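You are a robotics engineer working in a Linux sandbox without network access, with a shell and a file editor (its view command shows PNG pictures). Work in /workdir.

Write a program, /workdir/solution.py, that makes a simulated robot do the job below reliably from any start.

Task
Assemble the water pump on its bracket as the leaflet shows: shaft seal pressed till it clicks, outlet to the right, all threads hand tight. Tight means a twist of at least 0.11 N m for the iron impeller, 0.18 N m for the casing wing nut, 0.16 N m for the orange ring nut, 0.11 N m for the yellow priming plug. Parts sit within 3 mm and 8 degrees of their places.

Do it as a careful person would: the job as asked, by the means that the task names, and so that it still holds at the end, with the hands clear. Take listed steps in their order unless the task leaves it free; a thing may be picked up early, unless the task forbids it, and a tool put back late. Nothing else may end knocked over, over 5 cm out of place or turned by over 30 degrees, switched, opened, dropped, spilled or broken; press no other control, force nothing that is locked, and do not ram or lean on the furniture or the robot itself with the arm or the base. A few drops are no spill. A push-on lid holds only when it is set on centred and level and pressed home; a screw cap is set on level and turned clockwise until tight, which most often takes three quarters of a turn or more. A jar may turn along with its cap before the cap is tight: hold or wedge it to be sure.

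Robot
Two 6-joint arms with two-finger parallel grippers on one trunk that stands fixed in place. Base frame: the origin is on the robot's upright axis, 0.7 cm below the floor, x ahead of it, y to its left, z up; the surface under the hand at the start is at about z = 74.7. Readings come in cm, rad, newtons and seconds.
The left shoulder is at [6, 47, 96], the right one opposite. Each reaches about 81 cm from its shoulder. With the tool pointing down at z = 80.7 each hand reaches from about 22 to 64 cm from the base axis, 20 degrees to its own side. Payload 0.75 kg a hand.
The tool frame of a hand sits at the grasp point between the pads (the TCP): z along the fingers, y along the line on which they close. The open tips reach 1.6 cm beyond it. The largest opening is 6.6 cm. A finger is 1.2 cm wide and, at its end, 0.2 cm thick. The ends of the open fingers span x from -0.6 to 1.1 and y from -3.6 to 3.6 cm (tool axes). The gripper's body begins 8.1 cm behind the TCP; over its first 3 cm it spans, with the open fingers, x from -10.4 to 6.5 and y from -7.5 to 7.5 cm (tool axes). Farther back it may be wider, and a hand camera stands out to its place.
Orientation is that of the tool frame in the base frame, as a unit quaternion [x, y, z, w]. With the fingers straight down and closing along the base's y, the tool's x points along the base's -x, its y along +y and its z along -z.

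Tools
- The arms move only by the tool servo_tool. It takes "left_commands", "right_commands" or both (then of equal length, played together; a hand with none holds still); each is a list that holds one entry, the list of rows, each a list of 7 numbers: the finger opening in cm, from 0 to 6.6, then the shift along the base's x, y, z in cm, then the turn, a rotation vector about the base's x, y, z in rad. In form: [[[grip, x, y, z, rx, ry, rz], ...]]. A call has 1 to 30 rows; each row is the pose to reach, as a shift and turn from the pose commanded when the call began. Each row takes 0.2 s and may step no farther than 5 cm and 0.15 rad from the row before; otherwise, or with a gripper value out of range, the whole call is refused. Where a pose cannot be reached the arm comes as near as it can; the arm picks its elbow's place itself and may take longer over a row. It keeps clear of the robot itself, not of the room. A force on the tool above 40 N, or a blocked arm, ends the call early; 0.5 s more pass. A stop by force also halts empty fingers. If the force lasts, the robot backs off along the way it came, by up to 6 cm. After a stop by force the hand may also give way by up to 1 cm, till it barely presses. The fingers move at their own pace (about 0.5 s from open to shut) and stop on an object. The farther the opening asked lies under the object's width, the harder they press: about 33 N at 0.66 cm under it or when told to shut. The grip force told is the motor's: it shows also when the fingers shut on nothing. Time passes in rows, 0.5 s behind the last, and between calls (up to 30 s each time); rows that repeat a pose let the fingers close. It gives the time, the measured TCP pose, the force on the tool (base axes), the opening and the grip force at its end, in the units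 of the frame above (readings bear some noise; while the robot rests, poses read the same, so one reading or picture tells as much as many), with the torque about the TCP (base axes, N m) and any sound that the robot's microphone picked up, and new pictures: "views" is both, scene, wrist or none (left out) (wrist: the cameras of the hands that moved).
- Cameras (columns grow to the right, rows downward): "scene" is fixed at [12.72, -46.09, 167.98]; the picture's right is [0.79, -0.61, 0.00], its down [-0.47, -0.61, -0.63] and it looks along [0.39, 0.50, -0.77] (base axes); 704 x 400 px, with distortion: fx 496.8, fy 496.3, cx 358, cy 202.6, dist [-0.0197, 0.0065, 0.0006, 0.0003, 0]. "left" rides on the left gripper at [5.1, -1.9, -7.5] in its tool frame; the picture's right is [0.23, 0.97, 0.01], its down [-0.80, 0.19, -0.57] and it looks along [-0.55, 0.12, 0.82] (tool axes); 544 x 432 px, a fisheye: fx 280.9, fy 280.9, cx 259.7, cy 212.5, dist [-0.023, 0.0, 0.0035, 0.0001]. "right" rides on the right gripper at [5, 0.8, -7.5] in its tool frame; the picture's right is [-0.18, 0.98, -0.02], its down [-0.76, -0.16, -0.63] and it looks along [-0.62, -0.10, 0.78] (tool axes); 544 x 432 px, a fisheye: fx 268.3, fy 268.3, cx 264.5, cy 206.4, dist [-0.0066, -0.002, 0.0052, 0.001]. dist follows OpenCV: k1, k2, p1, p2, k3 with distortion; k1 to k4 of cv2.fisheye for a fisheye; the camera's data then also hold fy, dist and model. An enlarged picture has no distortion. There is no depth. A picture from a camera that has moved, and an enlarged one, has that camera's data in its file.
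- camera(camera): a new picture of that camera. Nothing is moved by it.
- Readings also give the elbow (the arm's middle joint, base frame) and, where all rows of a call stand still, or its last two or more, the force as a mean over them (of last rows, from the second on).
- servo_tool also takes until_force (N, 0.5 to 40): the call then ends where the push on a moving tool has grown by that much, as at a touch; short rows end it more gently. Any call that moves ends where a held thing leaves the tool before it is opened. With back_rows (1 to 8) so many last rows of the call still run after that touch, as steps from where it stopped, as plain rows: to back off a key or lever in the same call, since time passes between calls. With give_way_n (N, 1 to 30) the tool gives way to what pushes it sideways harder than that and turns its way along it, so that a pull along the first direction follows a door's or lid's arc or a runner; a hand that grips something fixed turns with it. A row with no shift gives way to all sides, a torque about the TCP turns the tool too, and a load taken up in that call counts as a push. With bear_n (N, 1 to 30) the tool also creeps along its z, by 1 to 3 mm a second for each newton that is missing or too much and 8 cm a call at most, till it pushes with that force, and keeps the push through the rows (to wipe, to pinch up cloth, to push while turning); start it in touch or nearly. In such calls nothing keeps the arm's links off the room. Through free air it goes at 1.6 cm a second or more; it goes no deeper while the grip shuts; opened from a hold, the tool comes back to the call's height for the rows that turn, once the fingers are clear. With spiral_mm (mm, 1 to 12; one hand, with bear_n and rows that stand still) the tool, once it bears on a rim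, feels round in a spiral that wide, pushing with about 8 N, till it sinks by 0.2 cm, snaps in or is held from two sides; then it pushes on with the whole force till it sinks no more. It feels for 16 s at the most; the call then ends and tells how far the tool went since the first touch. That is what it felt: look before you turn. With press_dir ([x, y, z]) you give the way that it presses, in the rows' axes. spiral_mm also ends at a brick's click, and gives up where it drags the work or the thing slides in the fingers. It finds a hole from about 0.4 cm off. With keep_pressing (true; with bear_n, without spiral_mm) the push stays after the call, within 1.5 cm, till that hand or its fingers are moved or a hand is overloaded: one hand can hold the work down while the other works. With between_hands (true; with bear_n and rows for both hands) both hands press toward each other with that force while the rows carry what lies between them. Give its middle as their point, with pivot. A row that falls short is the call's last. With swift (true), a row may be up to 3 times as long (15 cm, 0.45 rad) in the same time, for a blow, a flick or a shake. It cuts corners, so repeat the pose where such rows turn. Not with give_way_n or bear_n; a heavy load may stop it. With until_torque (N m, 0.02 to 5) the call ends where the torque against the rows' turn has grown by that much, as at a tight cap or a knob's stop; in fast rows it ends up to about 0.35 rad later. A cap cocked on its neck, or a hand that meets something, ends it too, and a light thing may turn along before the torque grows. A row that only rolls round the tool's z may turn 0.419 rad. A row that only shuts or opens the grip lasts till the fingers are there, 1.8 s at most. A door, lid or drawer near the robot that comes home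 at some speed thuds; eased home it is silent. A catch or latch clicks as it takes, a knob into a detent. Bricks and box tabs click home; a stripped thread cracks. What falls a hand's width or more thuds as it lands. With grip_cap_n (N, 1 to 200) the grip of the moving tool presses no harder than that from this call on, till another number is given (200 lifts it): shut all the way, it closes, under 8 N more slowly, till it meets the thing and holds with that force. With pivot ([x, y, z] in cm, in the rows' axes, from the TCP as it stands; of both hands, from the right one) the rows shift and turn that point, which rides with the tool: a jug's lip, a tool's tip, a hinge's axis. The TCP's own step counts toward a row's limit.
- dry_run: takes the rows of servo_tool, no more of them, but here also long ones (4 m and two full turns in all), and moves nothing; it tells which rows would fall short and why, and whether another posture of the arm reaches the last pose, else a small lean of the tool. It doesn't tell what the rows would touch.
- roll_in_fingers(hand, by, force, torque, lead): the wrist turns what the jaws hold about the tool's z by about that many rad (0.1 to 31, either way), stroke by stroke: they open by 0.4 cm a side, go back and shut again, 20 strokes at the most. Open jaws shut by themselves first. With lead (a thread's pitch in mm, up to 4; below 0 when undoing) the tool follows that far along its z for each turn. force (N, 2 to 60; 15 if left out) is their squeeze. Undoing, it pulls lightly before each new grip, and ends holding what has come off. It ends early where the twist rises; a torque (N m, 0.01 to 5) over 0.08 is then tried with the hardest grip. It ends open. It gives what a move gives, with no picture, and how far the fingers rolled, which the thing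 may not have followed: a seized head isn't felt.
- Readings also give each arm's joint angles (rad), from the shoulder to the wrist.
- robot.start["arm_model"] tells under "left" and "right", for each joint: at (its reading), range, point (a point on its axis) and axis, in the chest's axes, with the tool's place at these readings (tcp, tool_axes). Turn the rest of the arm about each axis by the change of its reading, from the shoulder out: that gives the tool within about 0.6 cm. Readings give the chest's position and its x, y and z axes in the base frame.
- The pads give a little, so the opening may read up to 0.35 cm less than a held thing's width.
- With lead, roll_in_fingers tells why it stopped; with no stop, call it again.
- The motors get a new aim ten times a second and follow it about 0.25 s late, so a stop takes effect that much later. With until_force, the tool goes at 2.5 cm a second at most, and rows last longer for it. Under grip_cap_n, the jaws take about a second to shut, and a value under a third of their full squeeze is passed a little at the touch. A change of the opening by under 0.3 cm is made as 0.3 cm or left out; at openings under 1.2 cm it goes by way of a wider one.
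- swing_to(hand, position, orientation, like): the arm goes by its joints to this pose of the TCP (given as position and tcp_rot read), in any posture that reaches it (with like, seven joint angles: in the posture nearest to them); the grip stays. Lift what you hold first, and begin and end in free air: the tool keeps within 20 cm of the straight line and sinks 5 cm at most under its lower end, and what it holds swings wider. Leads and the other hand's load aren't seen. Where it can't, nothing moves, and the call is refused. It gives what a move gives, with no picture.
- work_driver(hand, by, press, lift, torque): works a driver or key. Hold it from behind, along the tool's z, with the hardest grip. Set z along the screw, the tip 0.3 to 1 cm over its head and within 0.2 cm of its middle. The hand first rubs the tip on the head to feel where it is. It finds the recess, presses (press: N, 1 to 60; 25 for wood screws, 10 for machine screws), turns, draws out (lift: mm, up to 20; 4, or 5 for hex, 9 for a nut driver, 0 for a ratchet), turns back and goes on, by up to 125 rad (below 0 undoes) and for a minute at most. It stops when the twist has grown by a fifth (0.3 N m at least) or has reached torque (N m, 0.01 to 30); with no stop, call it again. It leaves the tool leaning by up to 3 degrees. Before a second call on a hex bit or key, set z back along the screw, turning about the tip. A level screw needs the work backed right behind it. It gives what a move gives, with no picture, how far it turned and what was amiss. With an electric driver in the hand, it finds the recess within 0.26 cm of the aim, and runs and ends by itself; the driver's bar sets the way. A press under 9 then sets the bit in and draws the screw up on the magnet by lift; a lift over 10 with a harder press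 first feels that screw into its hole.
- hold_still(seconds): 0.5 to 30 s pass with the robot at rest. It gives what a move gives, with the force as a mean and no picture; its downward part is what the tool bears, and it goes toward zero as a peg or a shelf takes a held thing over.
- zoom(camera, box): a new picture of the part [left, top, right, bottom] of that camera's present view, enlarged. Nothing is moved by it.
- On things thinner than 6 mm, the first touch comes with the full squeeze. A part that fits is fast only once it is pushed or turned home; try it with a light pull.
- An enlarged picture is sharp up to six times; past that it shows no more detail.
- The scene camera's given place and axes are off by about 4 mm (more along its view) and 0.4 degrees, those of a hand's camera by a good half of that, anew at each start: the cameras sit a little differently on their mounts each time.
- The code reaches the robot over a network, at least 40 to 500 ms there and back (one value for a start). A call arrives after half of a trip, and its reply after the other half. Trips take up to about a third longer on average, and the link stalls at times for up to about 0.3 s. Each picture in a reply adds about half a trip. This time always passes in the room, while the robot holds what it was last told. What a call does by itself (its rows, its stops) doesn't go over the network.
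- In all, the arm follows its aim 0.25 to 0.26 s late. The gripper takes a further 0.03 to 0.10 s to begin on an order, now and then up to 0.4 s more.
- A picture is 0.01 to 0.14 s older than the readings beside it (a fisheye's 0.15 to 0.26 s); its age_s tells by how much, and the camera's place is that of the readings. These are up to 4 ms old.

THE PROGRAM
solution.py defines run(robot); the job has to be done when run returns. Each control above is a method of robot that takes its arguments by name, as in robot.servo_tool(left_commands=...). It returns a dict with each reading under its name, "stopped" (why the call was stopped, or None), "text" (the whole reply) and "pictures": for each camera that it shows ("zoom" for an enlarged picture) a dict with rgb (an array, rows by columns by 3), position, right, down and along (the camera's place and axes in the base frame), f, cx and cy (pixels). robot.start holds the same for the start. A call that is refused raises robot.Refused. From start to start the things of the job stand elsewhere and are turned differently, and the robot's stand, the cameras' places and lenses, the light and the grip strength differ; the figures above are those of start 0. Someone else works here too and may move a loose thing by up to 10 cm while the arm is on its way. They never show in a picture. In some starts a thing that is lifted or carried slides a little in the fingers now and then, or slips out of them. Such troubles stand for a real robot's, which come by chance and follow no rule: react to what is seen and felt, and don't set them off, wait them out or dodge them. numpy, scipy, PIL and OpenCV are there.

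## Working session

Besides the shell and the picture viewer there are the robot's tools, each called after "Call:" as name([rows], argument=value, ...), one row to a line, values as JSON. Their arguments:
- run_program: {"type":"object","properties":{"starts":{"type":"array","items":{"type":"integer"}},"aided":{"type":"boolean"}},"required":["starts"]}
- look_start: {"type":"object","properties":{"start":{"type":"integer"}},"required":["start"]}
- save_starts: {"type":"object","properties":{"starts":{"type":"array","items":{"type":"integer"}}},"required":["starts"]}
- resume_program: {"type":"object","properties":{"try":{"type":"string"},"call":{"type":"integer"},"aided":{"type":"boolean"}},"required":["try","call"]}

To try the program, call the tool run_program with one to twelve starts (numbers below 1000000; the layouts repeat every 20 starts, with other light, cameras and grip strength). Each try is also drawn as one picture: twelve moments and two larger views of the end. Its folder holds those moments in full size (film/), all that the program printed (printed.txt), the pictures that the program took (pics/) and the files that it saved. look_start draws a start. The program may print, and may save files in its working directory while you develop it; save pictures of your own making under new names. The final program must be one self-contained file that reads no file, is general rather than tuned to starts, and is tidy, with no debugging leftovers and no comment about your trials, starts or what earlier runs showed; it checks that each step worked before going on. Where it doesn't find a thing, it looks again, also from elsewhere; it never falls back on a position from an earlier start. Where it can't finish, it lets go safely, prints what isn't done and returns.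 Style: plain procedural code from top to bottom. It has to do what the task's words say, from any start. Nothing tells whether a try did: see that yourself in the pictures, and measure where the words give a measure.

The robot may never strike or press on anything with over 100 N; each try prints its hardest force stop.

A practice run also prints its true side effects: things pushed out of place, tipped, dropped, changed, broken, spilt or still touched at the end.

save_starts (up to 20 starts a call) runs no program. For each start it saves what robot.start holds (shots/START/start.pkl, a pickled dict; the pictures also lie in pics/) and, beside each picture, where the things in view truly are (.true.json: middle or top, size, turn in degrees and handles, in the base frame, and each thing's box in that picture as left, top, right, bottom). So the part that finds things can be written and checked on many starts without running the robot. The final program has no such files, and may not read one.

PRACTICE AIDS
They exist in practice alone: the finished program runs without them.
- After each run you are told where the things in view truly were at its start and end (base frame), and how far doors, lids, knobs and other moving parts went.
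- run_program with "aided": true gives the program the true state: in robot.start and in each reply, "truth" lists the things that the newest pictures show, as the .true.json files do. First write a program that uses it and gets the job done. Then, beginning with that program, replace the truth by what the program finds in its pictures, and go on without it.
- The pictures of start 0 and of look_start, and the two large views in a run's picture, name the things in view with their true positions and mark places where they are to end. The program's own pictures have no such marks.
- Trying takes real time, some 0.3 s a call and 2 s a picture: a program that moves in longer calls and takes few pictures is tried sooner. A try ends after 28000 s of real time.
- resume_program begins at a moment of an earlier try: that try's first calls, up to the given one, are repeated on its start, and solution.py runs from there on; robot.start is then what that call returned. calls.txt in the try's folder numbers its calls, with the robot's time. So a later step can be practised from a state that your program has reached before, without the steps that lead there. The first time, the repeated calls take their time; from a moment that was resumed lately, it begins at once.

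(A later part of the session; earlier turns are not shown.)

```bash
cd /workdir/dev; cat src/10_geometry.py src/14_solids.py src/15_shapes.py
```

```text
"""Assemble the water pump on its bracket with two arms and their hand cameras.

Lengths are in cm, angles in rad, and a pose is a 4 x 4 matrix in the base frame.
"""
from functools import cache, lru_cache, reduce
from operator import itemgetter

import cv2
import numpy as np
from numpy.linalg import inv, norm
from scipy import ndimage, sparse
from scipy.sparse.csgraph import connected_components
from scipy.spatial import ConvexHull, KDTree
from scipy.spatial.transform import Rotation

cv2.setNumThreads(1)

HANDS = ("left", "right")
OTHER = {"left": "right", "right": "left"}
UP = np.array([0.0, 0.0, 1.0])

LINK = {}    # the robot, its latest readings and the sounds that it has heard
ARM = {}     # per hand: calibration, commanded pose and grip
ROOM = {"size": 1.0}    # size of the kit, bench height, obstacles
BODY = {}    # per thing: its kind, its pose, the hand that holds it and whether it is mounted


class Setback(Exception):
    """A step has not worked out."""


# ---------------------------------------------------------------- geometry

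def frame(turn=(0, 0, 0), shift=(0, 0, 0)):
    """Pose(s) from rotation vector(s) and shift(s)."""
    turn, shift = np.broadcast_arrays(np.asarray(turn, float), np.asarray(shift, float))
    pose = np.zeros(turn.shape[:-1] + (4, 4))
    matrix = Rotation.from_rotvec(turn.reshape(-1, 3).copy()).as_matrix()
    pose[..., :3, :3] = matrix.reshape(turn.shape + (3,))
    pose[..., :3, 3] = shift
    pose[..., 3, 3] = 1
    return pose


def spin(axis, angle):
    """Pose(s) turned about the x (0), y (1) or z (2) axis."""
    angle = np.asarray(angle, float)
    i, j = (axis + 1) % 3, (axis + 2) % 3
    pose = np.zeros(angle.shape + (4, 4)) + np.eye(4)
    pose[..., i, i] = pose[..., j, j] = np.cos(angle)
    pose[..., j, i] = np.sin(angle)
    pose[..., i, j] = -np.sin(angle)
    return pose


def shifted(pose, shift):
    return frame(shift=shift) @ pose


def turned(pose, point, angle):
    """The pose turned about the upright line through the point."""
    return frame(np.multiply.outer(angle, UP), point) @ frame(shift=-point) @ pose


def nudged(pose, twist):
    """The pose turned about its own origin by twist[:3] and shifted by twist[3:]."""
    twist = np.asarray(twist, float)
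    result = frame(twist[..., :3]) @ pose
    result[..., :3, 3] = pose[..., :3, 3] + twist[..., 3:]
    return result


def twist_between(start, end):
    """The twist that nudges start into end."""
    turn = end[..., :3, :3] @ np.swapaxes(start[..., :3, :3], -1, -2)
    return np.concatenate([Rotation.from_matrix(turn).as_rotvec(), end[..., :3, 3] - start[..., :3, 3]], -1)


def carry_points(pose, points):
    return np.asarray(points, float) @ np.swapaxes(pose[..., :3, :3], -1, -2) + (
        pose[:3, 3] if pose.ndim == 2 else pose[..., None, :3, 3])


def unit(vectors):
    return vectors / (norm(vectors, axis=-1, keepdims=True) + 1e-12)


def wrapped(angle, period=2 * np.pi):
    return (angle + period / 2) % period - period / 2


def yaw_of(pose):
    return np.arctan2(pose[..., 1, 0], pose[..., 0, 0])


def tilt_of(pose):
    return np.arccos(np.clip(pose[..., 2, 2], -1, 1))


def combinations(*values):
    """Every combination of the values, as one flat array for each."""
    return [grid.ravel() for grid in np.meshgrid(*values, indexing="ij")]


# ---------------------------------------------------------------- arms

UPPER_ARM, FOREARM, TOOL_LENGTH, ELBOW_CRANK = 30.585, 30.0, 19.98, 0.196
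FULL_OPEN = 6.6


def forward(hand, joints):
    """Tool pose(s) for six joint angles, counted alike for both arms."""
    waist, shoulder, elbow, twist, pitch, roll = np.moveaxis(np.asarray(joints, float), -1, 0)
    return (frame(shift=ARM[hand]["shoulder"]) @ spin(2, waist) @ spin(1, shoulder + ELBOW_CRANK)
            @ frame(shift=UP * UPPER_ARM) @ spin(1, elbow - ELBOW_CRANK) @ frame(shift=UP * FOREARM)
            @ spin(2, twist) @ spin(1, pitch) @ spin(2, roll) @ frame(shift=UP * TOOL_LENGTH))


def wrist_offset(hand, tool):
    return tool[..., :3, 3] - TOOL_LENGTH * tool[..., :3, 2] - ARM[hand]["shoulder"]


def inverse(hand, tool):
    """Joint angles for tool pose(s); the arm is stretched where the pose is too far."""
    wrist = wrist_offset(hand, tool)
    cosine = (np.sum(wrist ** 2, -1) - UPPER_ARM ** 2 - FOREARM ** 2) / (2 * UPPER_ARM * FOREARM)
    bend = np.arccos(np.clip(cosine, -1, 1))
    waist = np.arctan2(wrist[..., 1], wrist[..., 0])
    lift = (np.arctan2(norm(wrist[..., :2], axis=-1), wrist[..., 2])
            - np.arctan2(FOREARM * np.sin(bend), UPPER_ARM + FOREARM * np.cos(bend)))
    rest = spin(1, -lift - bend) @ spin(2, -waist) @ tool
    return np.stack([waist, lift - ELBOW_CRANK, bend + ELBOW_CRANK,
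                     np.arctan2(rest[..., 1, 2], rest[..., 0, 2]), tilt_of(rest),
                     np.arctan2(rest[..., 2, 1], -rest[..., 2, 0])], -1)


def heading(hand, point):
    """Direction from the shoulder to the point(s), seen from above."""
    offset = np.asarray(point)[..., :2] - ARM[hand]["shoulder"][:2]
    return np.arctan2(offset[..., 1], offset[..., 0])


def leaning(point, direction, lean, roll=0.0):
    """Tool pose(s) at the point with the fingers leaning from straight down toward the direction."""
    return frame(shift=point) @ spin(2, direction) @ spin(1, np.pi - np.asarray(lean)) @ spin(2, roll)


def command(name, **arguments):
    reply = getattr(LINK["robot"], name)(**arguments)
    if "left_position" in reply:
        LINK["readings"] = reply
    LINK["heard"] += str(reply.get("heard") or "")
    return reply


def read_pose(hand):
    """The tool pose as the motors tell it."""
    readings = LINK["readings"]
    return frame(Rotation.from_quat(readings[hand + "_tcp_rot"]).as_rotvec(), readings[hand + "_position"])


def gap_of(hand):
    return LINK["readings"][hand + "_finger_gap"]


def with_offsets(hand, pose, offsets):
    joints = inverse(hand, pose)
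    return forward(hand, joints + offsets) @ inv(forward(hand, joints)) @ pose


def tool_pose(hand):
    """Where the tool truly is."""
    return ARM[hand]["base"] @ with_offsets(hand, read_pose(hand), ARM[hand]["offsets"])


def as_read(hand, pose):
    """What the motors read when the tool truly is at the pose(s)."""
    return with_offsets(hand, inv(ARM[hand]["base"]) @ pose, -ARM[hand]["offsets"])


def begin(robot):
    start = robot.start
    LINK.update(robot=robot, readings=start, heard="")
    for hand in HANDS:
        lens = {key: value for key, value in start["pictures"][hand].items() if key != "rgb"}
        ARM[hand] = dict(shoulder=np.add(start["chest position"], start["arm_model"][hand]["point"][1]),
                         offsets=np.zeros(6), base=np.eye(4), slack=np.zeros(6), grip=FULL_OPEN, lens=lens,
                         size=start["pictures"][hand]["rgb"].shape[1::-1],
                         mount=inv(read_pose(hand)) @ given_pose(lens), cast=0)
        ARM[hand]["aim"] = forward(hand, joints_now(hand) - sag_of(joints_now(hand)))


# ---------------------------------------------------------------- cameras

def given_pose(picture):
    axes = np.column_stack([picture["right"], picture["down"], picture["along"]])
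    return frame(Rotation.from_matrix(axes).as_rotvec(), picture["position"])


def fisheye_gain(view, angle):
    return 1 + sum(k * angle ** (2 * n + 2) for n, k in enumerate(view["dist"]))


def project(view, points):
    """Pixels of base-frame points in a hand picture or an enlarged one."""
    local = carry_points(inv(view["pose"]), points)
    if view.get("model") == "fisheye":
        radius = norm(local[..., :2], axis=-1, keepdims=True) + 1e-9
        angle = np.arctan2(radius, local[..., 2:])
        flat = local[..., :2] / radius * angle * fisheye_gain(view, np.minimum(angle, 1.3))
    else:
        flat = local[..., :2] / np.maximum(local[..., 2:], 1e-3)
    return flat * [view["f"], view.get("fy", view["f"])] + [view["cx"], view["cy"]]


def lens_rays(view, pixels):
    """Unit rays through the pixels, in the camera's own axes."""
    flat = (np.asarray(pixels, float) - [view["cx"], view["cy"]]) / [view["f"], view.get("fy", view["f"])]
    radius = norm(flat, axis=-1, keepdims=True) + 1e-9
    angle = np.arctan(radius)
    if view.get("model") == "fisheye":
        for _ in range(6):
            angle = radius / fisheye_gain(view, angle)
    return np.concatenate([flat / radius * np.sin(angle), np.cos(angle)], -1)


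def camera_now(hand):
    return dict(ARM[hand]["lens"], pose=tool_pose(hand) @ ARM[hand]["mount"])


def as_view(camera, picture):
    """A picture with its camera's true pose and the state of both grippers."""
    view = dict(picture, camera=camera, grippers={hand: (tool_pose(hand), gap_of(hand)) for hand in HANDS})
    if camera in HANDS:
        view.update(pose=camera_now(camera)["pose"], read=read_pose(camera))
    else:
        view.update(pose=given_pose(picture))
    return view


def snapshot(hand):
    return as_view(hand, command("camera", camera=hand)["pictures"][hand])


def close_up(hand, points, margin=0.5):
    """An enlarged picture that holds the points and a margin around them."""
    spots = np.reshape(points, (-1, 1, 3)) + margin * np.vstack([np.eye(3), -np.eye(3)])
    size = np.array(ARM[hand]["size"])
    pixels = np.clip(project(camera_now(hand), spots.reshape(-1, 3)), 0, size)
    half = np.clip(np.ptp(pixels, axis=0).max() / 2, 40, size.min() / 2)
    middle = np.clip((pixels.min(0) + pixels.max(0)) / 2, half, size - half)
    box = [int(value) for value in np.r_[middle - half, middle + half]]
    return as_view(hand, command("zoom", camera=hand, box=box)["pictures"]["zoom"])


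# ---------------------------------------------------------------- solids

def lathe(outline, at=(0, 0, 0), turn=(0, 0, 0)):
    """A solid of revolution; the outline runs anticlockwise as radius, height, radius, height ..."""
    return dict(outline=np.reshape(outline, (-1, 2)).astype(float), half=0, pose=frame(turn, at))


def prism(outline, half, at=(0, 0, 0), turn=(0, 0, 0)):
    """An outline in x and z, drawn out by half to either side along y."""
    return dict(lathe(outline, at, turn), half=half)


def loft(*sections):
    """The convex solid through rectangles given as z, least x, greatest x, least y, greatest y."""
    corners = np.array([[(x0, y0, z), (x1, y0, z), (x1, y1, z), (x0, y1, z)] for z, x0, x1, y0, y1 in sections], float)
    return dict(corners=corners, pose=np.eye(4))


def around(angles, *pieces):
    return [dict(piece, pose=spin(2, angle) @ piece["pose"]) for angle in angles for piece in pieces]


def piece_distance(piece, points):
    local = carry_points(inv(piece["pose"]), points).astype(np.float32)
    if "corners" in piece:
        planes = ConvexHull(piece["corners"].reshape(-1, 3)).equations.astype(np.float32)
        return reduce(np.maximum, (local @ plane[:3] + plane[3] for plane in planes))
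    x, z = local[:, 0] if piece["half"] else np.hypot(local[:, 0], local[:, 1]), local[:, 2]
    nearest, inside = np.full(len(x), 1e4, np.float32), np.zeros(len(x), bool)
    for (x0, z0), (x1, z1) in zip(piece["outline"].tolist(), np.roll(piece["outline"], -1, 0).tolist()):
        dx, dz, u, v = x1 - x0, z1 - z0, x - x0, z - z0
        inside ^= ((z0 > z) != (z1 > z)) & ((v * dx - u * dz) * dz > 0)
        if piece["half"] or x0 or x1:
            share = np.clip((u * dx + v * dz) / (dx * dx + dz * dz), 0, 1)
            nearest = np.minimum(nearest, (u - share * dx) ** 2 + (v - share * dz) ** 2)
    distance = np.where(inside, -np.sqrt(nearest), np.sqrt(nearest))
    return np.maximum(distance, abs(local[:, 1]) - piece["half"]) if piece["half"] else distance


def piece_edges(piece, eye):
    """Middles and spans of short bits of the piece's creases, and of its contour as seen from the eye."""
    curves = np.zeros((2, 0, 3))
    if "corners" in piece:
        corners = piece["corners"]
        ends = np.vstack([corners[:1], corners[:-1]]), np.vstack([np.roll(corners[:1], 1, 1), corners[1:]])
    else:
        corner, following = piece["outline"], np.roll(piece["outline"], -1, 0)
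        normal = unit((following - corner)[:, ::-1] * [1, -1])
        sharp = corner[np.sum(normal * np.roll(normal, 1, 0), 1) < 0.9]
        if piece["half"]:
            ends = [np.vstack([np.insert(points, 1, side * piece["half"], 1) for points, side in run])
                    for run in ([(corner, 1), (corner, -1), (sharp, 1)], [(following, 1), (following, -1), (sharp, -1)])]
        else:
            def revolved(points, angles):
                return np.stack(np.broadcast_arrays(points[:, :1] * np.cos(angles), points[:, :1] * np.sin(angles),
                                                    points[:, 1:]), -1).reshape(-1, 3)

            x, y, z = carry_points(inv(piece["pose"]), eye)
            convex = normal[:, 0] > 0.1
            cosine = np.sum(normal * (corner - [0, z]), 1)[convex] / (normal[convex, 0] * np.hypot(x, y) + 1e-9)
            angles = np.arctan2(y, x) + np.arccos(np.clip(cosine, -1, 1))[:, None] * [1, -1]
            last = np.where(abs(cosine[:, None]) < 1, following[convex], corner[convex])
            ends = revolved(corner[convex], angles), revolved(last, angles)
            angles = np.arange(120) * np.pi / 60
            curves = revolved(sharp, angles), revolved(sharp * [np.pi / 60, 0], angles + np.pi / 2)
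    start, span = ends[0].reshape(-1, 1, 3), (ends[1] - ends[0]).reshape(-1, 1, 3) / 24
    points = np.vstack([curves[0], (start + span * np.arange(0.5, 24)[:, None]).reshape(-1, 3)])
    return carry_points(piece["pose"], points), np.vstack([curves[1], np.repeat(span[:, 0], 24, 0)]) @ piece["pose"][:3, :3].T


@cache
def solid(kind):
    """The kind's signed distance on a grid, its bounds, and points on its skin."""
    points = np.vstack([piece_edges(piece, 30 * UP)[0] for piece in SHAPES[kind]])
    low, high = points.min(0), points.max(0)
    cell = (np.prod(high - low + 0.5) / 1.5e5) ** (1 / 3)
    axes = [np.arange(a - 3 * cell, b + 4 * cell, cell) for a, b in zip(low, high)]
    nodes = np.column_stack(combinations(*axes))
    grid = reduce(np.minimum, (piece_distance(piece, nodes) for piece in SHAPES[kind]))
    skin = nodes[abs(grid) < cell / 2]
    skin = skin[np.argsort(-norm(skin - (low + high) / 2, axis=1))]
    skin = skin[np.unique(np.round(skin / max(0.25, 3 * cell)), axis=0, return_index=True)[1]]
    return dict(grid=grid.reshape([len(axis) for axis in axes]), origin=low - 3 * cell, cell=cell, low=low, high=high, skin=skin)


def size_of(kind):
    return 1.0 if kind in ("finger", "gripper") else ROOM["size"]


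def distance_to(kind, pose, points):
    """Signed distance of the points from a solid at the pose(s)."""
    shape, size = solid(kind), size_of(kind)
    index = (carry_points(inv(pose), points) / size - shape["origin"]) / shape["cell"]
    inner = np.clip(index, 0, np.array(shape["grid"].shape) - 1)
    near = ndimage.map_coordinates(shape["grid"], inner.reshape(-1, 3).T, order=1).reshape(inner.shape[:-1])
    return size * np.copysign(np.hypot(near, norm(index - inner, axis=-1) * shape["cell"]), near)


def skin_of(kind, pose):
    return carry_points(pose, solid(kind)["skin"] * size_of(kind))


def gripper_solids(tool, gap):
    tip, finger = tool @ frame(shift=TIP), frame(shift=[0, gap / 2, 0])
    return [("finger", tip @ finger), ("finger", tip @ np.diag([1.0, -1, 1, 1]) @ finger), ("gripper", tool)]


def in_sight(points, eye, solids):
    """Which of the points no solid hides from the eye."""
    seen = np.ones(len(points), bool)
    rays, far = unit(eye - points), norm(eye - points, axis=1) - 2.5
    for kind, pose in solids:
        shape = solid(kind)
        offset = carry_points(pose, (shape["low"] + shape["high"]) / 2) - points
        ahead = np.sum(offset * rays, 1)
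        chord = np.sqrt(np.maximum(norm(shape["high"] - shape["low"]) ** 2 / 3.6 - np.sum(offset ** 2, 1) + ahead ** 2, 0))
        along, end = np.maximum(ahead - chord, shape["cell"]), np.minimum(ahead + chord, far)
        for _ in range(30):
            live = np.flatnonzero(seen & (along < end))
            if not len(live):
                break
            distance = distance_to(kind, pose, points[live] + along[live, None] * rays[live])
            seen[live] = distance > -0.2 * shape["cell"]
            along[live] += np.maximum(distance, 0.7 * shape["cell"] + 0.03 * along[live])
    return seen


def standing(without=None):
    """The known solids that no hand holds."""
    return [(body["kind"], body["pose"]) for name, body in BODY.items() if name != without and not body["hand"]]


def assembly(without=None):
    return [(body["kind"], body["pose"]) for name, body in BODY.items() if name != without and body["mounted"]]


def load_of(hand):
    return next((body for body in BODY.values() if body["hand"] == hand), None)


# ---------------------------------------------------------------- the gripper and the kit

ORDER = ["seal", "shim", "impeller", "gasket", "diffuser", "neck ring", "casing", "wing nut 1", "wing nut 2", "wing nut 3",
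         "washer", "plug", "valve", "hose tail", "ring nut"]
STUD_ANGLES = np.radians([90, -30, -150])
STUD_CIRCLE = 5.8
PORT = np.array([0, -6.35, 4.28])
QUARTER = np.pi / 2
TIP = np.array([0.35, 0.05, 1.5])    # middle of the fingers' ends in the tool frame


def ring(inner, outer, height, bevel):
    return lathe([inner + bevel, 0, outer - bevel, 0, outer, bevel, outer, height - bevel,
                  outer - bevel, height, inner + bevel, height, inner, height - bevel, inner, bevel])


SHAPES = {
    "finger": [loft((0, -0.505, 0.505, -0.01, 0.15), (-4.6, -2.105, 1.405, 0.45, 2.2)),
               loft((-4.6, -2.1, 1.4, 0.45, 2.2), (-6.5, -3, 2.5, 0.8, 2.6), (-9, -2.5, 1.7, 1.0, 2.7))],
    "gripper": [loft((-7.3, -2.3, 1.9, -7.6, 7.6), (-10.2, -4.1, 1.9, -7.6, 7.6)),
                loft((-10, -4, 2.2, -2.8, 2.8), (-21, -3.5, 3, -3.2, 3.2)),
                loft((-9.4, -11, -9.5, -2.8, 2.8), (-12, -11.8, -3, -2.8, 2.8), (-14, -8.5, -3, -2.8, 2.8)),
                loft((-7, 4.8, 6.4, -3, 3), (-9.4, 1.5, 6.4, -3, 3))],
    "bracket": [lathe([0, -2.75, 4, -2.75, 4, -0.77, 5.5, -0.77, 5.5, 0, 4.5, 0, 4.5, 0.3, 4.4, 0.4, 4.3, 0.4, 4.2, 0.3,
                       4.2, 0, 0.59, 0, 0.59, 2.35, 0.46, 2.5, 0, 2.5]),
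                *around(STUD_ANGLES, lathe([0, -0.77, 0.88, -0.77, 0.88, -0.01, 0.29, -0.01, 0.29, 5.8, 0.175, 6, 0, 6],
                                           (STUD_CIRCLE, 0, 0))),
                prism([-7.25, -3.3, 7.25, -3.3, 7.25, -2.75, -7.25, -2.75], 7.25)],
    "seal": [lathe([0.62, 0, 1.25, 0, 1.25, 0.32, 1.12, 0.32, 1.12, 0.87, 1.22, 0.87, 1.22, 1.16, 0.62, 1.16])],
    "shim": [ring(0.615, 1.115, 0.2, 0.042)],
    "impeller": [lathe([0.62, 0, 3.35, 0, 3.35, 0.3, 0.96, 0.3, 0.96, 2.43, 0.81, 2.58, 0, 2.58, 0, 1.4, 0.62, 1.4])],
    "gasket": [ring(4.55, 5.23, 0.22, 0.05)],
    "diffuser": [lathe([3.7, 0, 4.14, 0, 4.14, 3, 3.94, 3.2, 1.52, 3.2, 1.52, 4.87, 1.42, 4.97, 1.19, 4.97, 1.19, 2.9,
                        3.7, 2.9])],
    "neck ring": [ring(1.6, 2.24, 0.64, 0.06)],
    "casing": [lathe([4.55, 0, 5.2, 0, 5.2, 0.43, 4.92, 0.7, 4.92, 3.64, 4.53, 4.13, 2, 4.13, 2, 6.6, 1.92, 6.73,
                      1.58, 6.73, 1.58, 3.75, 4.55, 3.6]),
               *around(STUD_ANGLES, lathe([0.33, 0, 0.765, 0, 0.765, 4.3, 0.48, 4.3, 0.33, 4.15], (STUD_CIRCLE, 0, 0))),
               lathe([0.8, 4.6, 1.24, 4.6, 1.24, 9.04, 0.8, 9.04], (0, 0, 1.79), (QUARTER, 0, 0)),
               lathe([0.685, -1.6, 1.107, -2, 1.107, 0, 0.685, 0], PORT)],
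    "wing nut": [lathe([0.315, 0, 0.67, 0, 0.562, 0.865, 0.315, 0.865]),
                 *around([0, np.pi], prism([0.45, 0.16, 0.67, 0.16, 1.42, 0.78, 1.435, 1.28, 1.325, 1.5, 0.71, 1.5,
                                            0.45, 0.865], 0.124))],
    "washer": [ring(0.68, 1.1, 0.25, 0.045)],
    "plug": [lathe([0, 0, 0.535, 0, 0.655, 0.12, 0.655, 1.08, 1.125, 1.08, 1.125, 1.48, 0, 1.48]),
             prism([-1.09, 1.48, 1.09, 1.48, 1.09, 2.85, -1.09, 2.85], 0.25)],
    "valve": [lathe([0, 0, 1.35, 0, 1.5, 0.15, 1.5, 0.72, 1.98, 0.72, 1.98, 1.02, 0.79, 1.02, 0.79, 2.12, 0.645, 2.27,
                     0, 2.27])],
    "hose tail": [lathe([0.85, 0, 1.97, 0, 1.97, 0.355, 1.2, 0.355, 1.2, 4.2, 1.055, 4.38, 0.85, 4.38])],
    "ring nut": [lathe([2.05, 0, 2.58, 0, 2.58, 1.92, 2.39, 2.1, 1.27, 2.1, 1.27, 1.72, 2.05, 1.72])],
}
```

```bash
cd /workdir/dev; cat src/20_motion.py
```

```text
# ---------------------------------------------------------------- motion

def joints_now(hand):
    return inverse(hand, read_pose(hand))


def joints_for(hand, pose):
    return inverse(hand, as_read(hand, pose))


def lag_of(joints):
    """How far friction keeps each moving joint behind its aim."""
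    return np.array([0.0015, 0.75 * abs(sag_of(joints)[1]), 0.003, 0, 0, 0])


def sag_of(joints):
    """How far the arm's weight draws each joint past its aim."""
    upper, lower = np.sin(joints[1] + ELBOW_CRANK), np.sin(joints[1] + joints[2])
    return np.array([0, 0.0165 * upper + 0.0095 * lower + 0.0008, 0.004 * lower, 0, 0, 0])


def play(hand, aims, grip=None, **options):
    """Command a run of aims, one a row, and a finger opening."""
    arm, aims = ARM[hand], np.reshape(aims, (-1, 4, 4))
    arm["grip"] = arm["grip"] if grip is None else float(np.clip(grip, 0, FULL_OPEN))
    for first in range(0, len(aims), 30):
        twists = twist_between(arm["aim"], aims[first:first + 30])
        rows = np.c_[np.full(len(twists), arm["grip"]), twists[:, 3:], twists[:, :3]].round(6).tolist()
        reply = command("servo_tool", **{hand + "_commands": [rows]}, **options)
        if reply["stopped"] or tail(reply): say('!!', tail(reply))
        if reply["stopped"] or "out of reach" in reply["text"]:
            arm.update(aim=read_pose(hand), slack=lag_of(joints_now(hand)))
            return dict(reply, stopped=True)
        arm["aim"] = nudged(arm["aim"], twists[-1])
    return reply


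def paced(poses, pace):
    """Thin a dense run of poses out to rows of at most that many cm, easing in and out."""
    steps = twist_between(poses[:-1], poses[1:])
    cost = np.maximum(norm(steps[:, :3], axis=1) / min(0.13, 0.12 * pace), norm(steps[:, 3:], axis=1) / max(pace, 1.0))
    along = np.r_[0, np.cumsum(cost)]
    ease = min(0.4, along[-1] / 3)
    marks = np.linspace(ease, along[-1] - ease, int(np.ceil(along[-1] - 2 * ease)) + 1)
    return poses[np.r_[np.searchsorted(along, marks) if along[-1] > 0.5 else [], len(poses) - 1].astype(int)]


def follow(hand, stations, grip=None, pace=4.0, trust=0.8):
    """Move the joints through the stations in spite of friction and sag; shift the believed aim by a share of what was missed."""
    arm, aims = ARM[hand], []
    stations = np.vstack([inverse(hand, arm["aim"]) - arm["slack"] + sag_of(joints_now(hand)), stations])
    path = np.vstack([np.linspace(a, b, 2 + int(abs(b - a).max() / 0.003)) for a, b in zip(stations, stations[1:])])
    for joints, step in zip(path, np.diff(path, axis=0, prepend=path[:1])):
        arm["slack"] = np.clip(arm["slack"] + 10 * step, -lag_of(joints), lag_of(joints))
        aims.append(joints + arm["slack"] - sag_of(joints))
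    reply = play(hand, paced(forward(hand, aims), pace), grip)
    if not reply["stopped"]:
        arm["aim"] = nudged(arm["aim"], trust * twist_between(forward(hand, path[-1]), read_pose(hand)))
    return reply


def swing(hand, goal, grip=None, pace=4.0):
    """Go to a true pose by the joints."""
    return follow(hand, joints_for(hand, goal), grip, pace)


def trim(hand, goal, grip=None):
    """One short step that brings the finger tips to their place in the goal, sparing joints that would have to turn back."""
    arm, joints, tip = ARM[hand], joints_now(hand), frame(shift=TIP)
    weight = np.repeat([50.0, 300.0], 3)
    slopes = twist_between(forward(hand, joints) @ tip, forward(hand, joints + 1e-4 * np.eye(6)) @ tip) * weight / 1e-4
    miss = twist_between(tool_pose(hand) @ tip, goal @ tip) * weight
    effort = np.array([60.0, 40, 40, 20, 20, 10])
    for _ in range(2):
        step = np.linalg.solve(slopes @ slopes.T + np.diag(effort ** 2), slopes @ miss)
        effort[step * arm["slack"] < 0] *= np.array([3, 20, 2, 1, 1, 1])[step * arm["slack"] < 0]
    step *= min(1, 0.03 / (abs(step).max() + 1e-9))
    slack = np.clip(arm["slack"] + np.array([1, 10, 1, 0, 0, 0]) * step * (abs(step) > 0.0005), -lag_of(joints), lag_of(joints))
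    aim = inverse(hand, arm["aim"]) + step + slack - arm["slack"]
    arm["slack"] = slack
    return play(hand, forward(hand, aim), grip)


def tip_miss(hand, goal):
    return carry_points(goal, TIP) - carry_points(tool_pose(hand), TIP)


def settle(hand, goal, tolerance=0.05, tries=6):
    for _ in range(tries):
        if norm(tip_miss(hand, goal) * [1, 1, 0.4]) < tolerance:
            break
        trim(hand, goal)


def sink(hand, goal, step=0.15, patience=0.3, steer=1.0):
    """Go down to the goal in short steps until that much of the way has been refused. Returns the height left."""
    refused = 0.0
    for _ in range(60):
        miss = tip_miss(hand, goal)
        down = min(step, -miss[2])
        if down < 0.04 or refused > patience or trim(hand, shifted(goal, miss * [steer - 1, steer - 1, -1] - down * UP))["stopped"]:
            break
        refused = max(0.0, refused + 0.8 * down - (tip_miss(hand, goal)[2] - miss[2]))
    return -tip_miss(hand, goal)[2]


# ---------------------------------------------------------------- keeping clear

def strain(hand, tools):
    """How awkward the tool pose(s) are for the arm; infinite where it cannot get there."""
    _, shoulder, elbow, twist, pitch, roll = np.moveaxis(inverse(hand, tools) - ARM[hand]["offsets"], -1, 0)
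    shares = np.array([(norm(wrist_offset(hand, tools), axis=-1) - 55.5) / 3.8, (0.65 - pitch) / 0.4, (pitch - 1.7) / 0.4,
                       (abs(twist) - 1.4) / 1.2, (abs(roll) - 2.2) / 0.65, (shoulder - 1.0) / 0.17, (elbow - 2.5) / 0.4])
    return np.where(shares.max(0) < 1, 2 * np.sum(np.maximum(shares, 0) ** 2, 0) + 0.03 * abs(roll), np.inf)


@cache
def feelers(kind):
    """Points on a finger or on the gripper's body, densest at the finger's end."""
    points = np.vstack([piece_edges(SHAPES[kind][0], UP)[0], solid(kind)["skin"]])
    spacing = 0.3 * 2.0 ** np.digitize(-points[:, 2:], [1.2, 4.7]) if kind == "finger" else np.full((len(points), 1), 1.8)
    return points[np.unique(np.c_[np.round(points / spacing), spacing], axis=0, return_index=True)[1]]


def gripper_points(gap):
    return np.vstack([carry_points(pose, feelers(kind)) for kind, pose in gripper_solids(np.eye(4), gap)])


def room_at(points, without=None, most=3.0):
    """Distance of each point from the nearest thing, the bench aside."""
    room = np.minimum(ROOM["obstacles"].query(points, distance_upper_bound=most)[0], most)
    for kind, pose in standing(without):
        near = norm(points - middle_of(kind, pose), axis=-1) < 0.6 * norm(solid(kind)["high"] - solid(kind)["low"]) + most
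        if near.any():
            room[near] = np.minimum(room[near], distance_to(kind, pose, points[near]))
    return room


def crowding(tools, gap, without=None, margin=0.3, load=None):
    """For each tool pose, 0 where the gripper has all the room it wants and 1 where it touches something."""
    own = gripper_points(gap)
    if load:
        own = np.vstack([own, skin_of(load["kind"], load["held"])[::3]])
    points = carry_points(tools, own)
    room = np.minimum(room_at(points, without), points[..., 2] - ROOM["bench"] + 0.3)
    return np.max(1 - room / np.minimum(margin + 0.12 * norm(own - TIP, axis=1), 2.5), axis=-1, initial=0.0)


def price_of(crowded):
    return 2 * crowded ** 2 + 60 * max(crowded - 0.8, 0)


def cheapest(costs, surcharge, patience=150):
    """Index and total of the cheapest choice, reckoning the surcharge only for those that may still win."""
    best = None, np.inf
    for flat in np.argsort(costs, axis=None)[:patience]:
        index = np.unravel_index(flat, costs.shape)
        if costs[index] >= best[1] - 0.1:
            break
        best = min(best, (index, costs[index] + surcharge(*index)), key=itemgetter(1))
    return best


def raised(hand, tool, height):
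    """The tool pose lifted by that much, and drawn in as far as the arm needs."""
    wrist = wrist_offset(hand, tool) + height * UP
    return shifted(tool, height * UP - unit(wrist * [1, 1, 0]) * max(0, norm(wrist) - 59.6))


def rise(hand, height, grip=None, pace=1.0):
    follow(hand, [joints_for(hand, raised(hand, tool_pose(hand), share * height)) for share in (0.3, 0.6, 1)], grip, pace)


def travel(hand, goal, grip=None):
    """Go up, over and down to the goal, as low as the things on the way allow."""
    park(OTHER[hand])
    start, load, best = tool_pose(hand), load_of(hand), (np.inf, None)
    for height in (0, 5, 9, 13, 17, 22, 28):
        lifts = [max(ROOM["bench"] + height - pose[2, 3], least) for pose, least in ((start, 0), (goal, 1))]
        stations = joints_for(hand, np.array([start, raised(hand, start, lifts[0] / 2), raised(hand, start, lifts[0]),
                                              raised(hand, goal, lifts[1]), raised(hand, goal, lifts[1] / 2), goal]))
        way = paced(forward(hand, np.linspace(stations[2], stations[3], 200) + ARM[hand]["offsets"]), 2.0)
        best = min(best, (crowding(way, max(gap_of(hand), grip or 0), margin=2.5, load=load).max(), stations), key=itemgetter(0))
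        if best[0] < 0.2 or norm(twist_between(start, goal) * [10, 10, 6, 1, 1, 0]) < 1.5:
            break
    if follow(hand, best[1][1:], grip, 2.5 if load else 3.5)["stopped"]:
        raise Setback(f"the {hand} arm was stopped on its way")


def park(hand):
    goal = leaning(ARM[hand]["shoulder"] + [24, 0, 6], 0.0, 0.1)
    if norm(tool_pose(hand)[:3, 3] - goal[:3, 3]) > 8:
        lifted = raised(hand, tool_pose(hand), max(0, goal[2, 3] - 6 - tool_pose(hand)[2, 3]))
        follow(hand, joints_for(hand, np.array([lifted, goal])))


def viewpoint(point, distance, hands=HANDS, wish=None):
    """A hand and its pose for a free look at the point, from about the direction that is wished for."""
    direction, lean = combinations(np.arange(0, 2 * np.pi, np.pi / 12), np.arange(-0.45, 0.8, 0.15))
    ray = unit(np.array([-0.3, 0, 1]))
    tools = np.array([leaning(point, direction, lean) @ frame(shift=-ARM[hand]["mount"][:3, 3] - distance * ray) for hand in hands])
    sides = -tools[0, :, :3, :3] @ ray
    costs = np.array([strain(hand, own) + 0.01 * norm(tool_pose(hand)[:3, 3] - point) for hand, own in zip(hands, tools)])
    costs += 4 * abs(sides[:, 2] - 0.85) if wish is None else 6 * norm(sides - unit(wish), axis=1)
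    screens = [(kind, pose) for kind, pose in standing() if norm(middle_of(kind, pose)[:2] - point[:2]) > 2]

    def surcharge(side, number):
        hidden = not in_sight(point[None], point + distance * sides[number], screens)[0]
        return 3 * hidden + price_of(crowding(tools[side, number], FULL_OPEN, margin=2.5))

    index, cost = cheapest(costs, surcharge)
    if cost > 20:
        raise Setback("no hand can look there")
    return hands[index[0]], tools[index]


def look_at(point, radius, hands=HANDS, wish=None):
    """Take a hand's camera to the point for an enlarged picture."""
    hand, tool = viewpoint(point, 15 + radius, hands, wish)
    travel(hand, tool, FULL_OPEN)
    command("hold_still", seconds=0.5)
    return close_up(hand, point, radius)
```

```bash
cd /workdir/dev; cat src/25_fit.py src/30_calib.py
```

```text
# ---------------------------------------------------------------- fitting solids to pictures

def edges_of(solids, eye):
    points, spans = [], []
    for kind, pose in solids:
        size = size_of(kind)
        for piece in SHAPES[kind][:1 if kind == "finger" else None]:
            middle, span = piece_edges(piece, carry_points(inv(pose), eye) / size)
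            points.append(carry_points(pose, size * middle))
            spans.append(size * span @ pose[:3, :3].T)
    return np.vstack(points), np.vstack(spans)


def in_picture(view, points):
    pixels = project(view, points)
    inside = np.all((pixels > 4) & (pixels < np.subtract(view["rgb"].shape[1::-1], 5)), axis=-1)
    return inside & (unit(points - view["pose"][:3, 3]) @ view["pose"][:3, 2] > 0.55)


def hands_in(view):
    return [piece for tool, gap in view["grippers"].values() for piece in gripper_solids(tool, gap)]


def visible_edges(solids, view, screens=(), count=600):
    """Evenly spread points on the edges that the view shows, their pixels and their normals there."""
    eye = view["pose"][:3, 3]
    points, spans = edges_of(solids, eye)
    pixels = project(view, points)
    spans = project(view, points + spans / 2) - project(view, points - spans / 2)
    length = np.cumsum(norm(spans, axis=1) * in_picture(view, points))
    chosen = np.flatnonzero(np.diff(length // max(2.0, length[-1] / count), prepend=0))
    chosen = chosen[in_sight(points[chosen], eye, [*solids, *screens, *hands_in(view)])]
    return points[chosen], pixels[chosen], unit(spans[chosen, ::-1] * [1, -1]), chosen


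def softened(view):
    """The picture on a scale on which dark and light things have about equal contrast."""
    if "soft" not in view:
        blur = 0.6 if view.get("model") == "fisheye" else 0.9
        view["soft"] = cv2.GaussianBlur(np.log(view["rgb"].astype(np.float32) + 40), (0, 0), blur)
    return view["soft"]


def edge_peaks(view, pixels, normals, reach):
    """Strength (0 to 1) and exact offset of the edges met along each normal, pixel by pixel."""
    steps = np.arange(-reach - 2, reach + 3)
    line = pixels[:, None] + steps[:, None] * normals[:, None]
    rows = [cv2.remap(softened(view), (line + side * normals[:, None, ::-1] * [1, -1]).astype(np.float32), None,
                      cv2.INTER_LINEAR, borderMode=cv2.BORDER_REPLICATE) for side in (-1.5, 0, 1.5)]
    mean = sum(rows) / 3
    across = norm(mean[:, 2:] - mean[:, :-2], axis=2) / 2
    along = norm(rows[2] - rows[0], axis=2)[:, 2:-2] / 3
    before, here, after = across[:, :-2], across[:, 1:-1], across[:, 2:]
    clean = np.maximum(here - 1.5 * along - 0.004, 0) * ((here > before) & (here >= after))
    return clean / (clean + 0.02), steps[2:-2] + np.clip((after - before) / (4 * here - 2 * before - 2 * after + 1e-9), -0.5, 0.5)


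def pixel_slopes(view, points):
    return (project(view, points + 0.01 * np.eye(3)[:, None]) - project(view, points)) / 0.01


def edge_slopes(view, points, normals, centre):
    """Pixels along the normals for a turn about the centre, a shift, and a growth."""
    by_shift = np.sum(pixel_slopes(view, points) * normals, 2).T
    return np.c_[np.cross(points - centre, by_shift), by_shift, np.sum((points - centre) * by_shift, 1)]


def pulled_to_edges(strength, offset, expected, blur):
    """For each model point the offset of the edges near where it is expected, and how sure that is."""
    vote = strength * np.exp(-0.5 * ((offset - expected[..., None]) / blur) ** 2)
    total = vote.sum(-1)
    return (vote * offset).sum(-1) / (total + 1e-9), total / (total + 0.25)


def middle_of(kind, pose):
    return carry_points(pose, size_of(kind) * UP * (solid(kind)["low"] + solid(kind)["high"]) / 2)


def fit(solids, views, spread, screens=(), blurs=(4, 2, 1.2), growth=1e-6, wobble=0.0015):
    """Move the solids as one until their edges lie on those of the pictures.

    spread is how far they may turn about and shift along x, y and z; wobble is each picture's own error.
    Returns the move, the share of the edges that were found, and by how much the solids seem larger.
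    """
    centre = middle_of(*solids[0])
    spread = np.r_[spread, growth, np.repeat([wobble * view["f"] * (len(views) > 1) for view in views], 2)] + 1e-6
    state = np.zeros(len(spread))
    move, support = np.eye(4), 0.0
    for blur in blurs:
        found = []
        for number, view in enumerate(views):
            points, pixels, normals, _ = visible_edges([(kind, move @ pose) for kind, pose in solids], view, screens)
            if len(points) > 10:
                slopes = np.zeros((len(points), len(state)))
                slopes[:, :7] = edge_slopes(view, points, normals, centre + state[3:6])
                slopes[:, 7 + 2 * number:9 + 2 * number] = normals
                pixels += normals * (slopes[:, 6:] @ state[6:])[:, None]
                found.append((slopes, *edge_peaks(view, pixels, normals, int(3 * blur + 3))))
        if not found:
            return move, 0.0, 0.0
        slopes, strength, offset = map(np.vstack, zip(*found))
        change = np.zeros(len(state))
        for _ in range(10):
            target, sure = pulled_to_edges(strength, offset, slopes @ change, blur)
            weighted = slopes.T * sure / (4 * blur ** 2)
            change = np.linalg.solve(weighted @ slopes + np.diag(spread ** -2), weighted @ target - state / spread ** 2)
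        state += change
        move, support = frame(state[:3], centre + state[3:6]) @ frame(shift=-centre), sure.mean()
    return move, support, state[6]


def edge_energy(view, shrink):
    """For each of eight directions, how much more of an edge each pixel is than its surroundings."""
    maps = view.setdefault("energy", {})
    if shrink not in maps:
        small = cv2.resize(softened(view), None, fx=1 / shrink, fy=1 / shrink, interpolation=cv2.INTER_AREA)
        dx, dy = cv2.Scharr(small, -1, 1, 0) / 32, cv2.Scharr(small, -1, 0, 1) / 32
        slopes = [norm(dx * np.cos(angle) + dy * np.sin(angle), axis=2) for angle in np.arange(8, dtype=np.float32) * np.pi / 8]
        clean = np.maximum(slopes - np.roll(slopes, 4, 0) - 0.006, 0)
        maps[shrink] = np.array([np.pad(cv2.GaussianBlur(edge, (0, 0), 0.7) - cv2.GaussianBlur(edge, (0, 0), 5), 1)
                                 for edge in clean / (clean + 0.06)], np.float16)
    return maps[shrink]


def best_shift(solids, views, reach, screens=()):
    """The shift within reach (along x, y and z) at which the solids' edges meet the most edges, and its score."""
    centre = middle_of(*solids[0])
    step = max(0.08, (np.prod(np.add(reach, 0.05)) / 1000) ** (1 / 3))
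    shifts = np.column_stack(combinations(*[np.linspace(-far, far, 2 * round(far / step) + 1) * (far > step / 2) for far in reach]))
    shifts = shifts.astype(np.float32)
    scores, count = np.zeros(len(shifts)), 20
    for view in views:
        points, pixels, normals, _ = visible_edges(solids, view, screens, 300)
        shrink = 2 ** int(np.clip(np.log2(1.4 * step * view["f"] / norm(centre - view["pose"][:3, 3])), 0, 3))
        energy = edge_energy(view, shrink)
        slopes = np.array([*pixel_slopes(view, points), pixels + 0.5 + shrink], np.float32) / shrink
        columns, rows = (np.clip(np.insert(shifts, 3, 1, 1) @ slopes[..., axis], 0, energy.shape[2 - axis] - 1).astype(np.int16)
                         for axis in (0, 1))
        direction = np.round(np.arctan2(normals[:, 1], normals[:, 0]) * 8 / np.pi).astype(int) % 8
        scores += energy[direction, rows, columns].sum(1, np.float32)
        count += len(pixels)
    scores *= 1 - 0.05 * np.sum((shifts / np.add(reach, 0.05)) ** 2, 1)
    return shifts[scores.argmax()], scores.max() / count


def locate(kind, guesses, views, reach, turn=0.05, screens=(), tries=2):
    """The best pose of a solid near any of the guessed ones, and the share of its edges that the views show there."""
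    rough = [(*best_shift([(kind, guess)], views[-3:], reach, screens), guess) for guess in np.reshape(guesses, (-1, 4, 4))]
    results = []
    for shift, _, guess in sorted(rough, key=itemgetter(1))[-tries:]:
        move, support, _ = fit([(kind, shifted(guess, shift))], views, np.r_[np.ones(3) * turn, np.minimum(reach, 0.5)], screens)
        results.append((move @ shifted(guess, shift), support))
    return max(results, key=itemgetter(1))


# ---------------------------------------------------------------- self-calibration

# x, y to the hand's own side, z, lean, direction of the lean from straight out, roll
SURVEY = [(33, 18, 96, 0.00, 0.0, -0.6), (34, 2, 95, 0.10, 0.0, 0.7), (42, 4, 99, 0.25, -1.2, 1.3),
          (50, 3, 95, 0.35, 0.6, -0.4), (47, 16, 100, 0.25, 1.3, -1.2), (58, 16, 94, 0.30, -0.3, 0.3),
          (44, 28, 94, 0.00, 0.0, 1.5), (55, 27, 97, 0.05, 0.0, 2.5), (58, 28, 99, 0.20, 0.0, -1.3),
          (62, 38, 95, 0.25, -0.9, -0.4), (54, 40, 99, 0.05, 0.0, 1.2), (50, 44, 98, 0.30, 1.2, 0.0),
          (52, 50, 99, 0.00, 0.0, -2.5), (43, 58, 99, 0.10, 0.0, -1.2), (30, 55, 98, 0.05, 0.0, -0.1),
          (44, 43, 99, 0.00, 0.0, 1.9), (33, 41, 97, 0.10, -1.0, 1.0), (34, 42, 96, 0.15, 0.0, -1.6),
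          (32, 30, 98, 0.35, 0.0, 0.2)]


def survey(hand):
    """Pictures of the hand's half of the bench from many sides."""
    side = 1 if hand == "left" else -1
    views = []
    for x, y, z, lean, direction, roll in SURVEY:
        point = np.array([x, side * y, z], float)
        swing(hand, leaning(point, heading(hand, point) - side * direction, lean, -side * (roll + direction)), FULL_OPEN)
        command("hold_still", seconds=0.5)
        views.append(snapshot(hand))
    park(hand)
    return views


def find_fingers(hand, views):
    """What stays dark in all of one hand's pictures is its fingers: mask them, and set the camera's mount by them."""
    steady = np.mean([view["rgb"] for view in views], axis=0).astype(np.uint8)
    bright = cv2.GaussianBlur(steady.max(axis=2), (0, 0), 2)
    ARM[hand]["clear"] = cv2.erode((bright > 0.55 * np.percentile(bright, 80)).astype(np.uint8), np.ones((11, 11)))
    view = dict(ARM[hand]["lens"], rgb=steady, pose=ARM[hand]["mount"], grippers={})
    fingers = gripper_solids(np.eye(4), views[0]["grippers"][hand][1])[:2]
    shift, _ = best_shift(fingers, [view], [0.6, 0.6, 0.6])
    move, _, _ = fit([(kind, shifted(pose, shift)) for kind, pose in fingers], [view], np.repeat([0.004, 0.3], 3),
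                     blurs=(5, 3, 1.5, 1, 0.7))
    ARM[hand]["seen mount"] = inv(move @ frame(shift=shift)) @ ARM[hand]["mount"]


def bench_plane(points):
    """Height at the base's axis and slopes of the nearly level plane that holds the most widely spread points."""
    points = points[(abs(points[:, 0] - 50) < 30) & (abs(points[:, 1]) < 55)]
    crowd = (norm(points[:, None] - points, axis=2) < 4).sum(1)
    planes = np.column_stack(combinations(np.arange(-12, 3, 0.1) + np.median(points[:, 2]), *[np.linspace(-0.015, 0.015, 7)] * 2))
    basis = np.c_[np.ones(len(points)), points[:, :2]].astype(np.float32)
    return planes[((abs(planes.astype(np.float32) @ basis.T - points[:, 2].astype(np.float32)) < 0.2) @ crowd ** -0.8).argmax()]


def features_of(view):
    spots, looks = cv2.SIFT_create(1500, contrastThreshold=0.008).detectAndCompute(
        cv2.cvtColor(view["rgb"], cv2.COLOR_RGB2GRAY), ARM[view["camera"]]["clear"])
    return lens_rays(view, np.array([spot.pt for spot in spots]) - 0.25), np.sqrt(looks / looks.sum(axis=1, keepdims=True))


def feature_tracks(views, features, guided):
    """Spots seen in three or more pictures: for each sighting its picture, its spot and its ray."""
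    rays, looks = zip(*features)
    sights = [(ray @ view["pose"][:3, :3].T).astype(np.float32) for ray, view in zip(rays, views)]
    first = np.cumsum([0] + [len(ray) for ray in rays])
    gazes = np.array([carry_points(view["pose"], 30 * UP) for view in views])
    links = []
    for i in range(len(views)):
        for j in np.flatnonzero(norm(gazes[:i] - gazes[i], axis=1) < 36):
            slack = 0.2 if not guided else 0.006 if views[i]["camera"] == views[j]["camera"] else 0.025
            planes = unit(np.cross(sights[i], views[j]["pose"][:3, 3] - views[i]["pose"][:3, 3])).astype(np.float32)
            distance = np.where(abs(planes @ sights[j].T) < slack, 1 - looks[i] @ looks[j].T, np.float32(0.14))
            there, best = distance.argmin(axis=1), distance.min(axis=1)
            distance[np.arange(len(there)), there] = 1
            here = np.flatnonzero(best < 0.55 * distance.min(axis=1))
            there = there[here]
            if not guided and len(set(there)) >= 20:
                flat = [ray[:, :2] / ray[:, 2:] for ray in (rays[i][here], rays[j][there])]
                agree = cv2.findEssentialMat(*flat, np.eye(3), cv2.RANSAC, 0.99, 0.005, 200)[1].ravel() > 0
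                here, there = here[agree], there[agree]
            if len(set(there)) >= (6 if guided else 20):
                links.append(np.c_[first[i] + here, first[j] + there])
    links = np.vstack(links)
    graph = sparse.coo_matrix((np.ones(len(links)), links.T), (first[-1], first[-1]))
    spot = connected_components(graph, directed=False)[1]
    picture = np.repeat(np.arange(len(views)), np.diff(first))
    sightings = np.bincount(spot)
    distinct = np.bincount(np.unique(spot * len(views) + picture) // len(views))
    keep = ((sightings >= 3) & (distinct == sightings))[spot]
    return picture[keep], np.unique(spot[keep], return_inverse=True)[1], np.vstack(rays)[keep]


def adjust_bundle(views, picture, spot, rays):
    """Bundle adjustment for the arms' errors and the height of the level bench. Returns the spots in space."""
    count = len(views)
    spread = np.r_[np.tile(np.repeat([0.008, 0.05, 0.003, 0.06, 0.004, 0.2], 3), 2), np.tile(np.repeat([0.001, 0.03], 3), count)]

    def arm_model(hand, own):
        shoulder = frame(shift=ARM[hand]["shoulder"])
        return dict(offsets=own[:6], mount=nudged(ARM[hand]["seen mount"], own[6:12]), base=nudged(shoulder, own[12:]) @ inv(shoulder))

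    def camera_poses(state):
        poses = []
        for hand, own in zip(HANDS, state[:36].reshape(2, 18)):
            arm = arm_model(hand, own)
            read = np.array([view["read"] for view in views if view["camera"] == hand])
            poses.append(arm["base"] @ with_offsets(hand, read, arm["offsets"]) @ arm["mount"])
        return nudged(np.concatenate(poses), state[36:].reshape(-1, 6))

    def triangulate(poses):
        sight = np.einsum("nij,nj->ni", poses[picture, :3, :3], rays)
        across = np.eye(3) - sight[:, :, None] * sight[:, None]
        matrix, target = np.zeros((spot.max() + 1, 3, 3)), np.zeros((spot.max() + 1, 3, 1))
        np.add.at(matrix, spot, across + 1e-3 * np.eye(3))
        np.add.at(target, spot, across @ poses[picture, :3, 3:] + 1e-3 * (poses[picture, :3, 3] + 35 * sight)[..., None])
        return np.linalg.solve(matrix, target)[..., 0]

    state = np.zeros(len(spread))
    for step in range(30):
        poses = camera_poses(state)
        if step in (0, 5, 10, 16):
            points = triangulate(poses)
        offset = points[spot] - poses[picture, :3, 3]
        reach, toward = np.maximum(norm(offset, axis=1), 5), unit(offset)
        sight = np.einsum("nij,nj->ni", poses[picture, :3, :3], rays)
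        miss = norm(toward - sight, axis=1)
        noise = max(0.0015, 0.05 * 0.8 ** step)
        weight = 1 / np.hypot(noise, miss)
        by_point = (np.eye(3) - toward[:, :, None] * toward[:, None]) / reach[:, None, None]
        blocks = np.concatenate([np.cross(np.eye(3), sight[:, None]), -by_point, by_point], 2) * weight[:, None, None]
        columns = np.c_[6 * picture[:, None] + np.arange(6), 6 * count + 3 * spot[:, None] + np.arange(3)]
        slope = sparse.csr_matrix((blocks.ravel(), (np.repeat(np.arange(3 * len(miss)), 9),
                                                    np.repeat(columns, 3, axis=0).ravel())))
        pull = slope.T @ ((toward - sight) * weight[:, None]).ravel()
        normal = (slope.T @ slope).tocsc()
        cut = 6 * count
        level = np.zeros(points.shape)
        if step == 22:
            plane = bench_plane(points)
            ROOM["bench"] = plane @ [1, 50, 0]
        if step >= 22:
            above = points[:, 2] - (plane[0] + points[:, :2] @ plane[1:] if step == 22 else ROOM["bench"])
            level[:, 2] = (abs(above) < 0.4) * (abs(points[:, 1]) < 55) / (0.08 ** 2 + 2 * above ** 2)
            pull[cut:] += (level * (points - ROOM["bench"])).ravel()
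        own = (normal[cut:, cut:] + sparse.diags(2e-3 + level.ravel())).tobsr((3, 3))
        own = sparse.bsr_matrix((inv(own.data), own.indices, own.indptr))
        mixed = normal[:cut, cut:]
        chain = np.hstack([np.column_stack([twist_between(poses, camera_poses(state + probe)).ravel() / 1e-4
                                            for probe in 1e-4 * np.eye(len(state))[:36]]), np.eye(cut)])
        reduced = chain.T @ (normal[:cut, :cut] - mixed @ own @ mixed.T).toarray() @ chain
        change = -np.linalg.solve(reduced + np.diag(spread ** -2),
                                  chain.T @ (pull[:cut] - mixed @ (own @ pull[cut:])) + state / spread ** 2)
        state += change
        points -= np.clip((own @ (pull[cut:] + mixed.T @ (chain @ change))).reshape(-1, 3), -5, 5)
    for hand, own in zip(HANDS, state[:36].reshape(2, 18)):
        ARM[hand].update(arm_model(hand, own))
    for view, pose in zip(views, camera_poses(state)):
        view.update(pose=pose, grippers={view["camera"]: (pose @ inv(ARM[view["camera"]]["mount"]), FULL_OPEN)})
    return points[np.bincount(spot, miss < 0.003) >= 3]


def calibrate(views):
    for hand in HANDS:
        find_fingers(hand, [view for view in views if view["camera"] == hand])
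    features = [features_of(view) for view in views]
    for guided in (False, True):
        ROOM["spots"] = adjust_bundle(views, *feature_tracks(views, features, guided))
```

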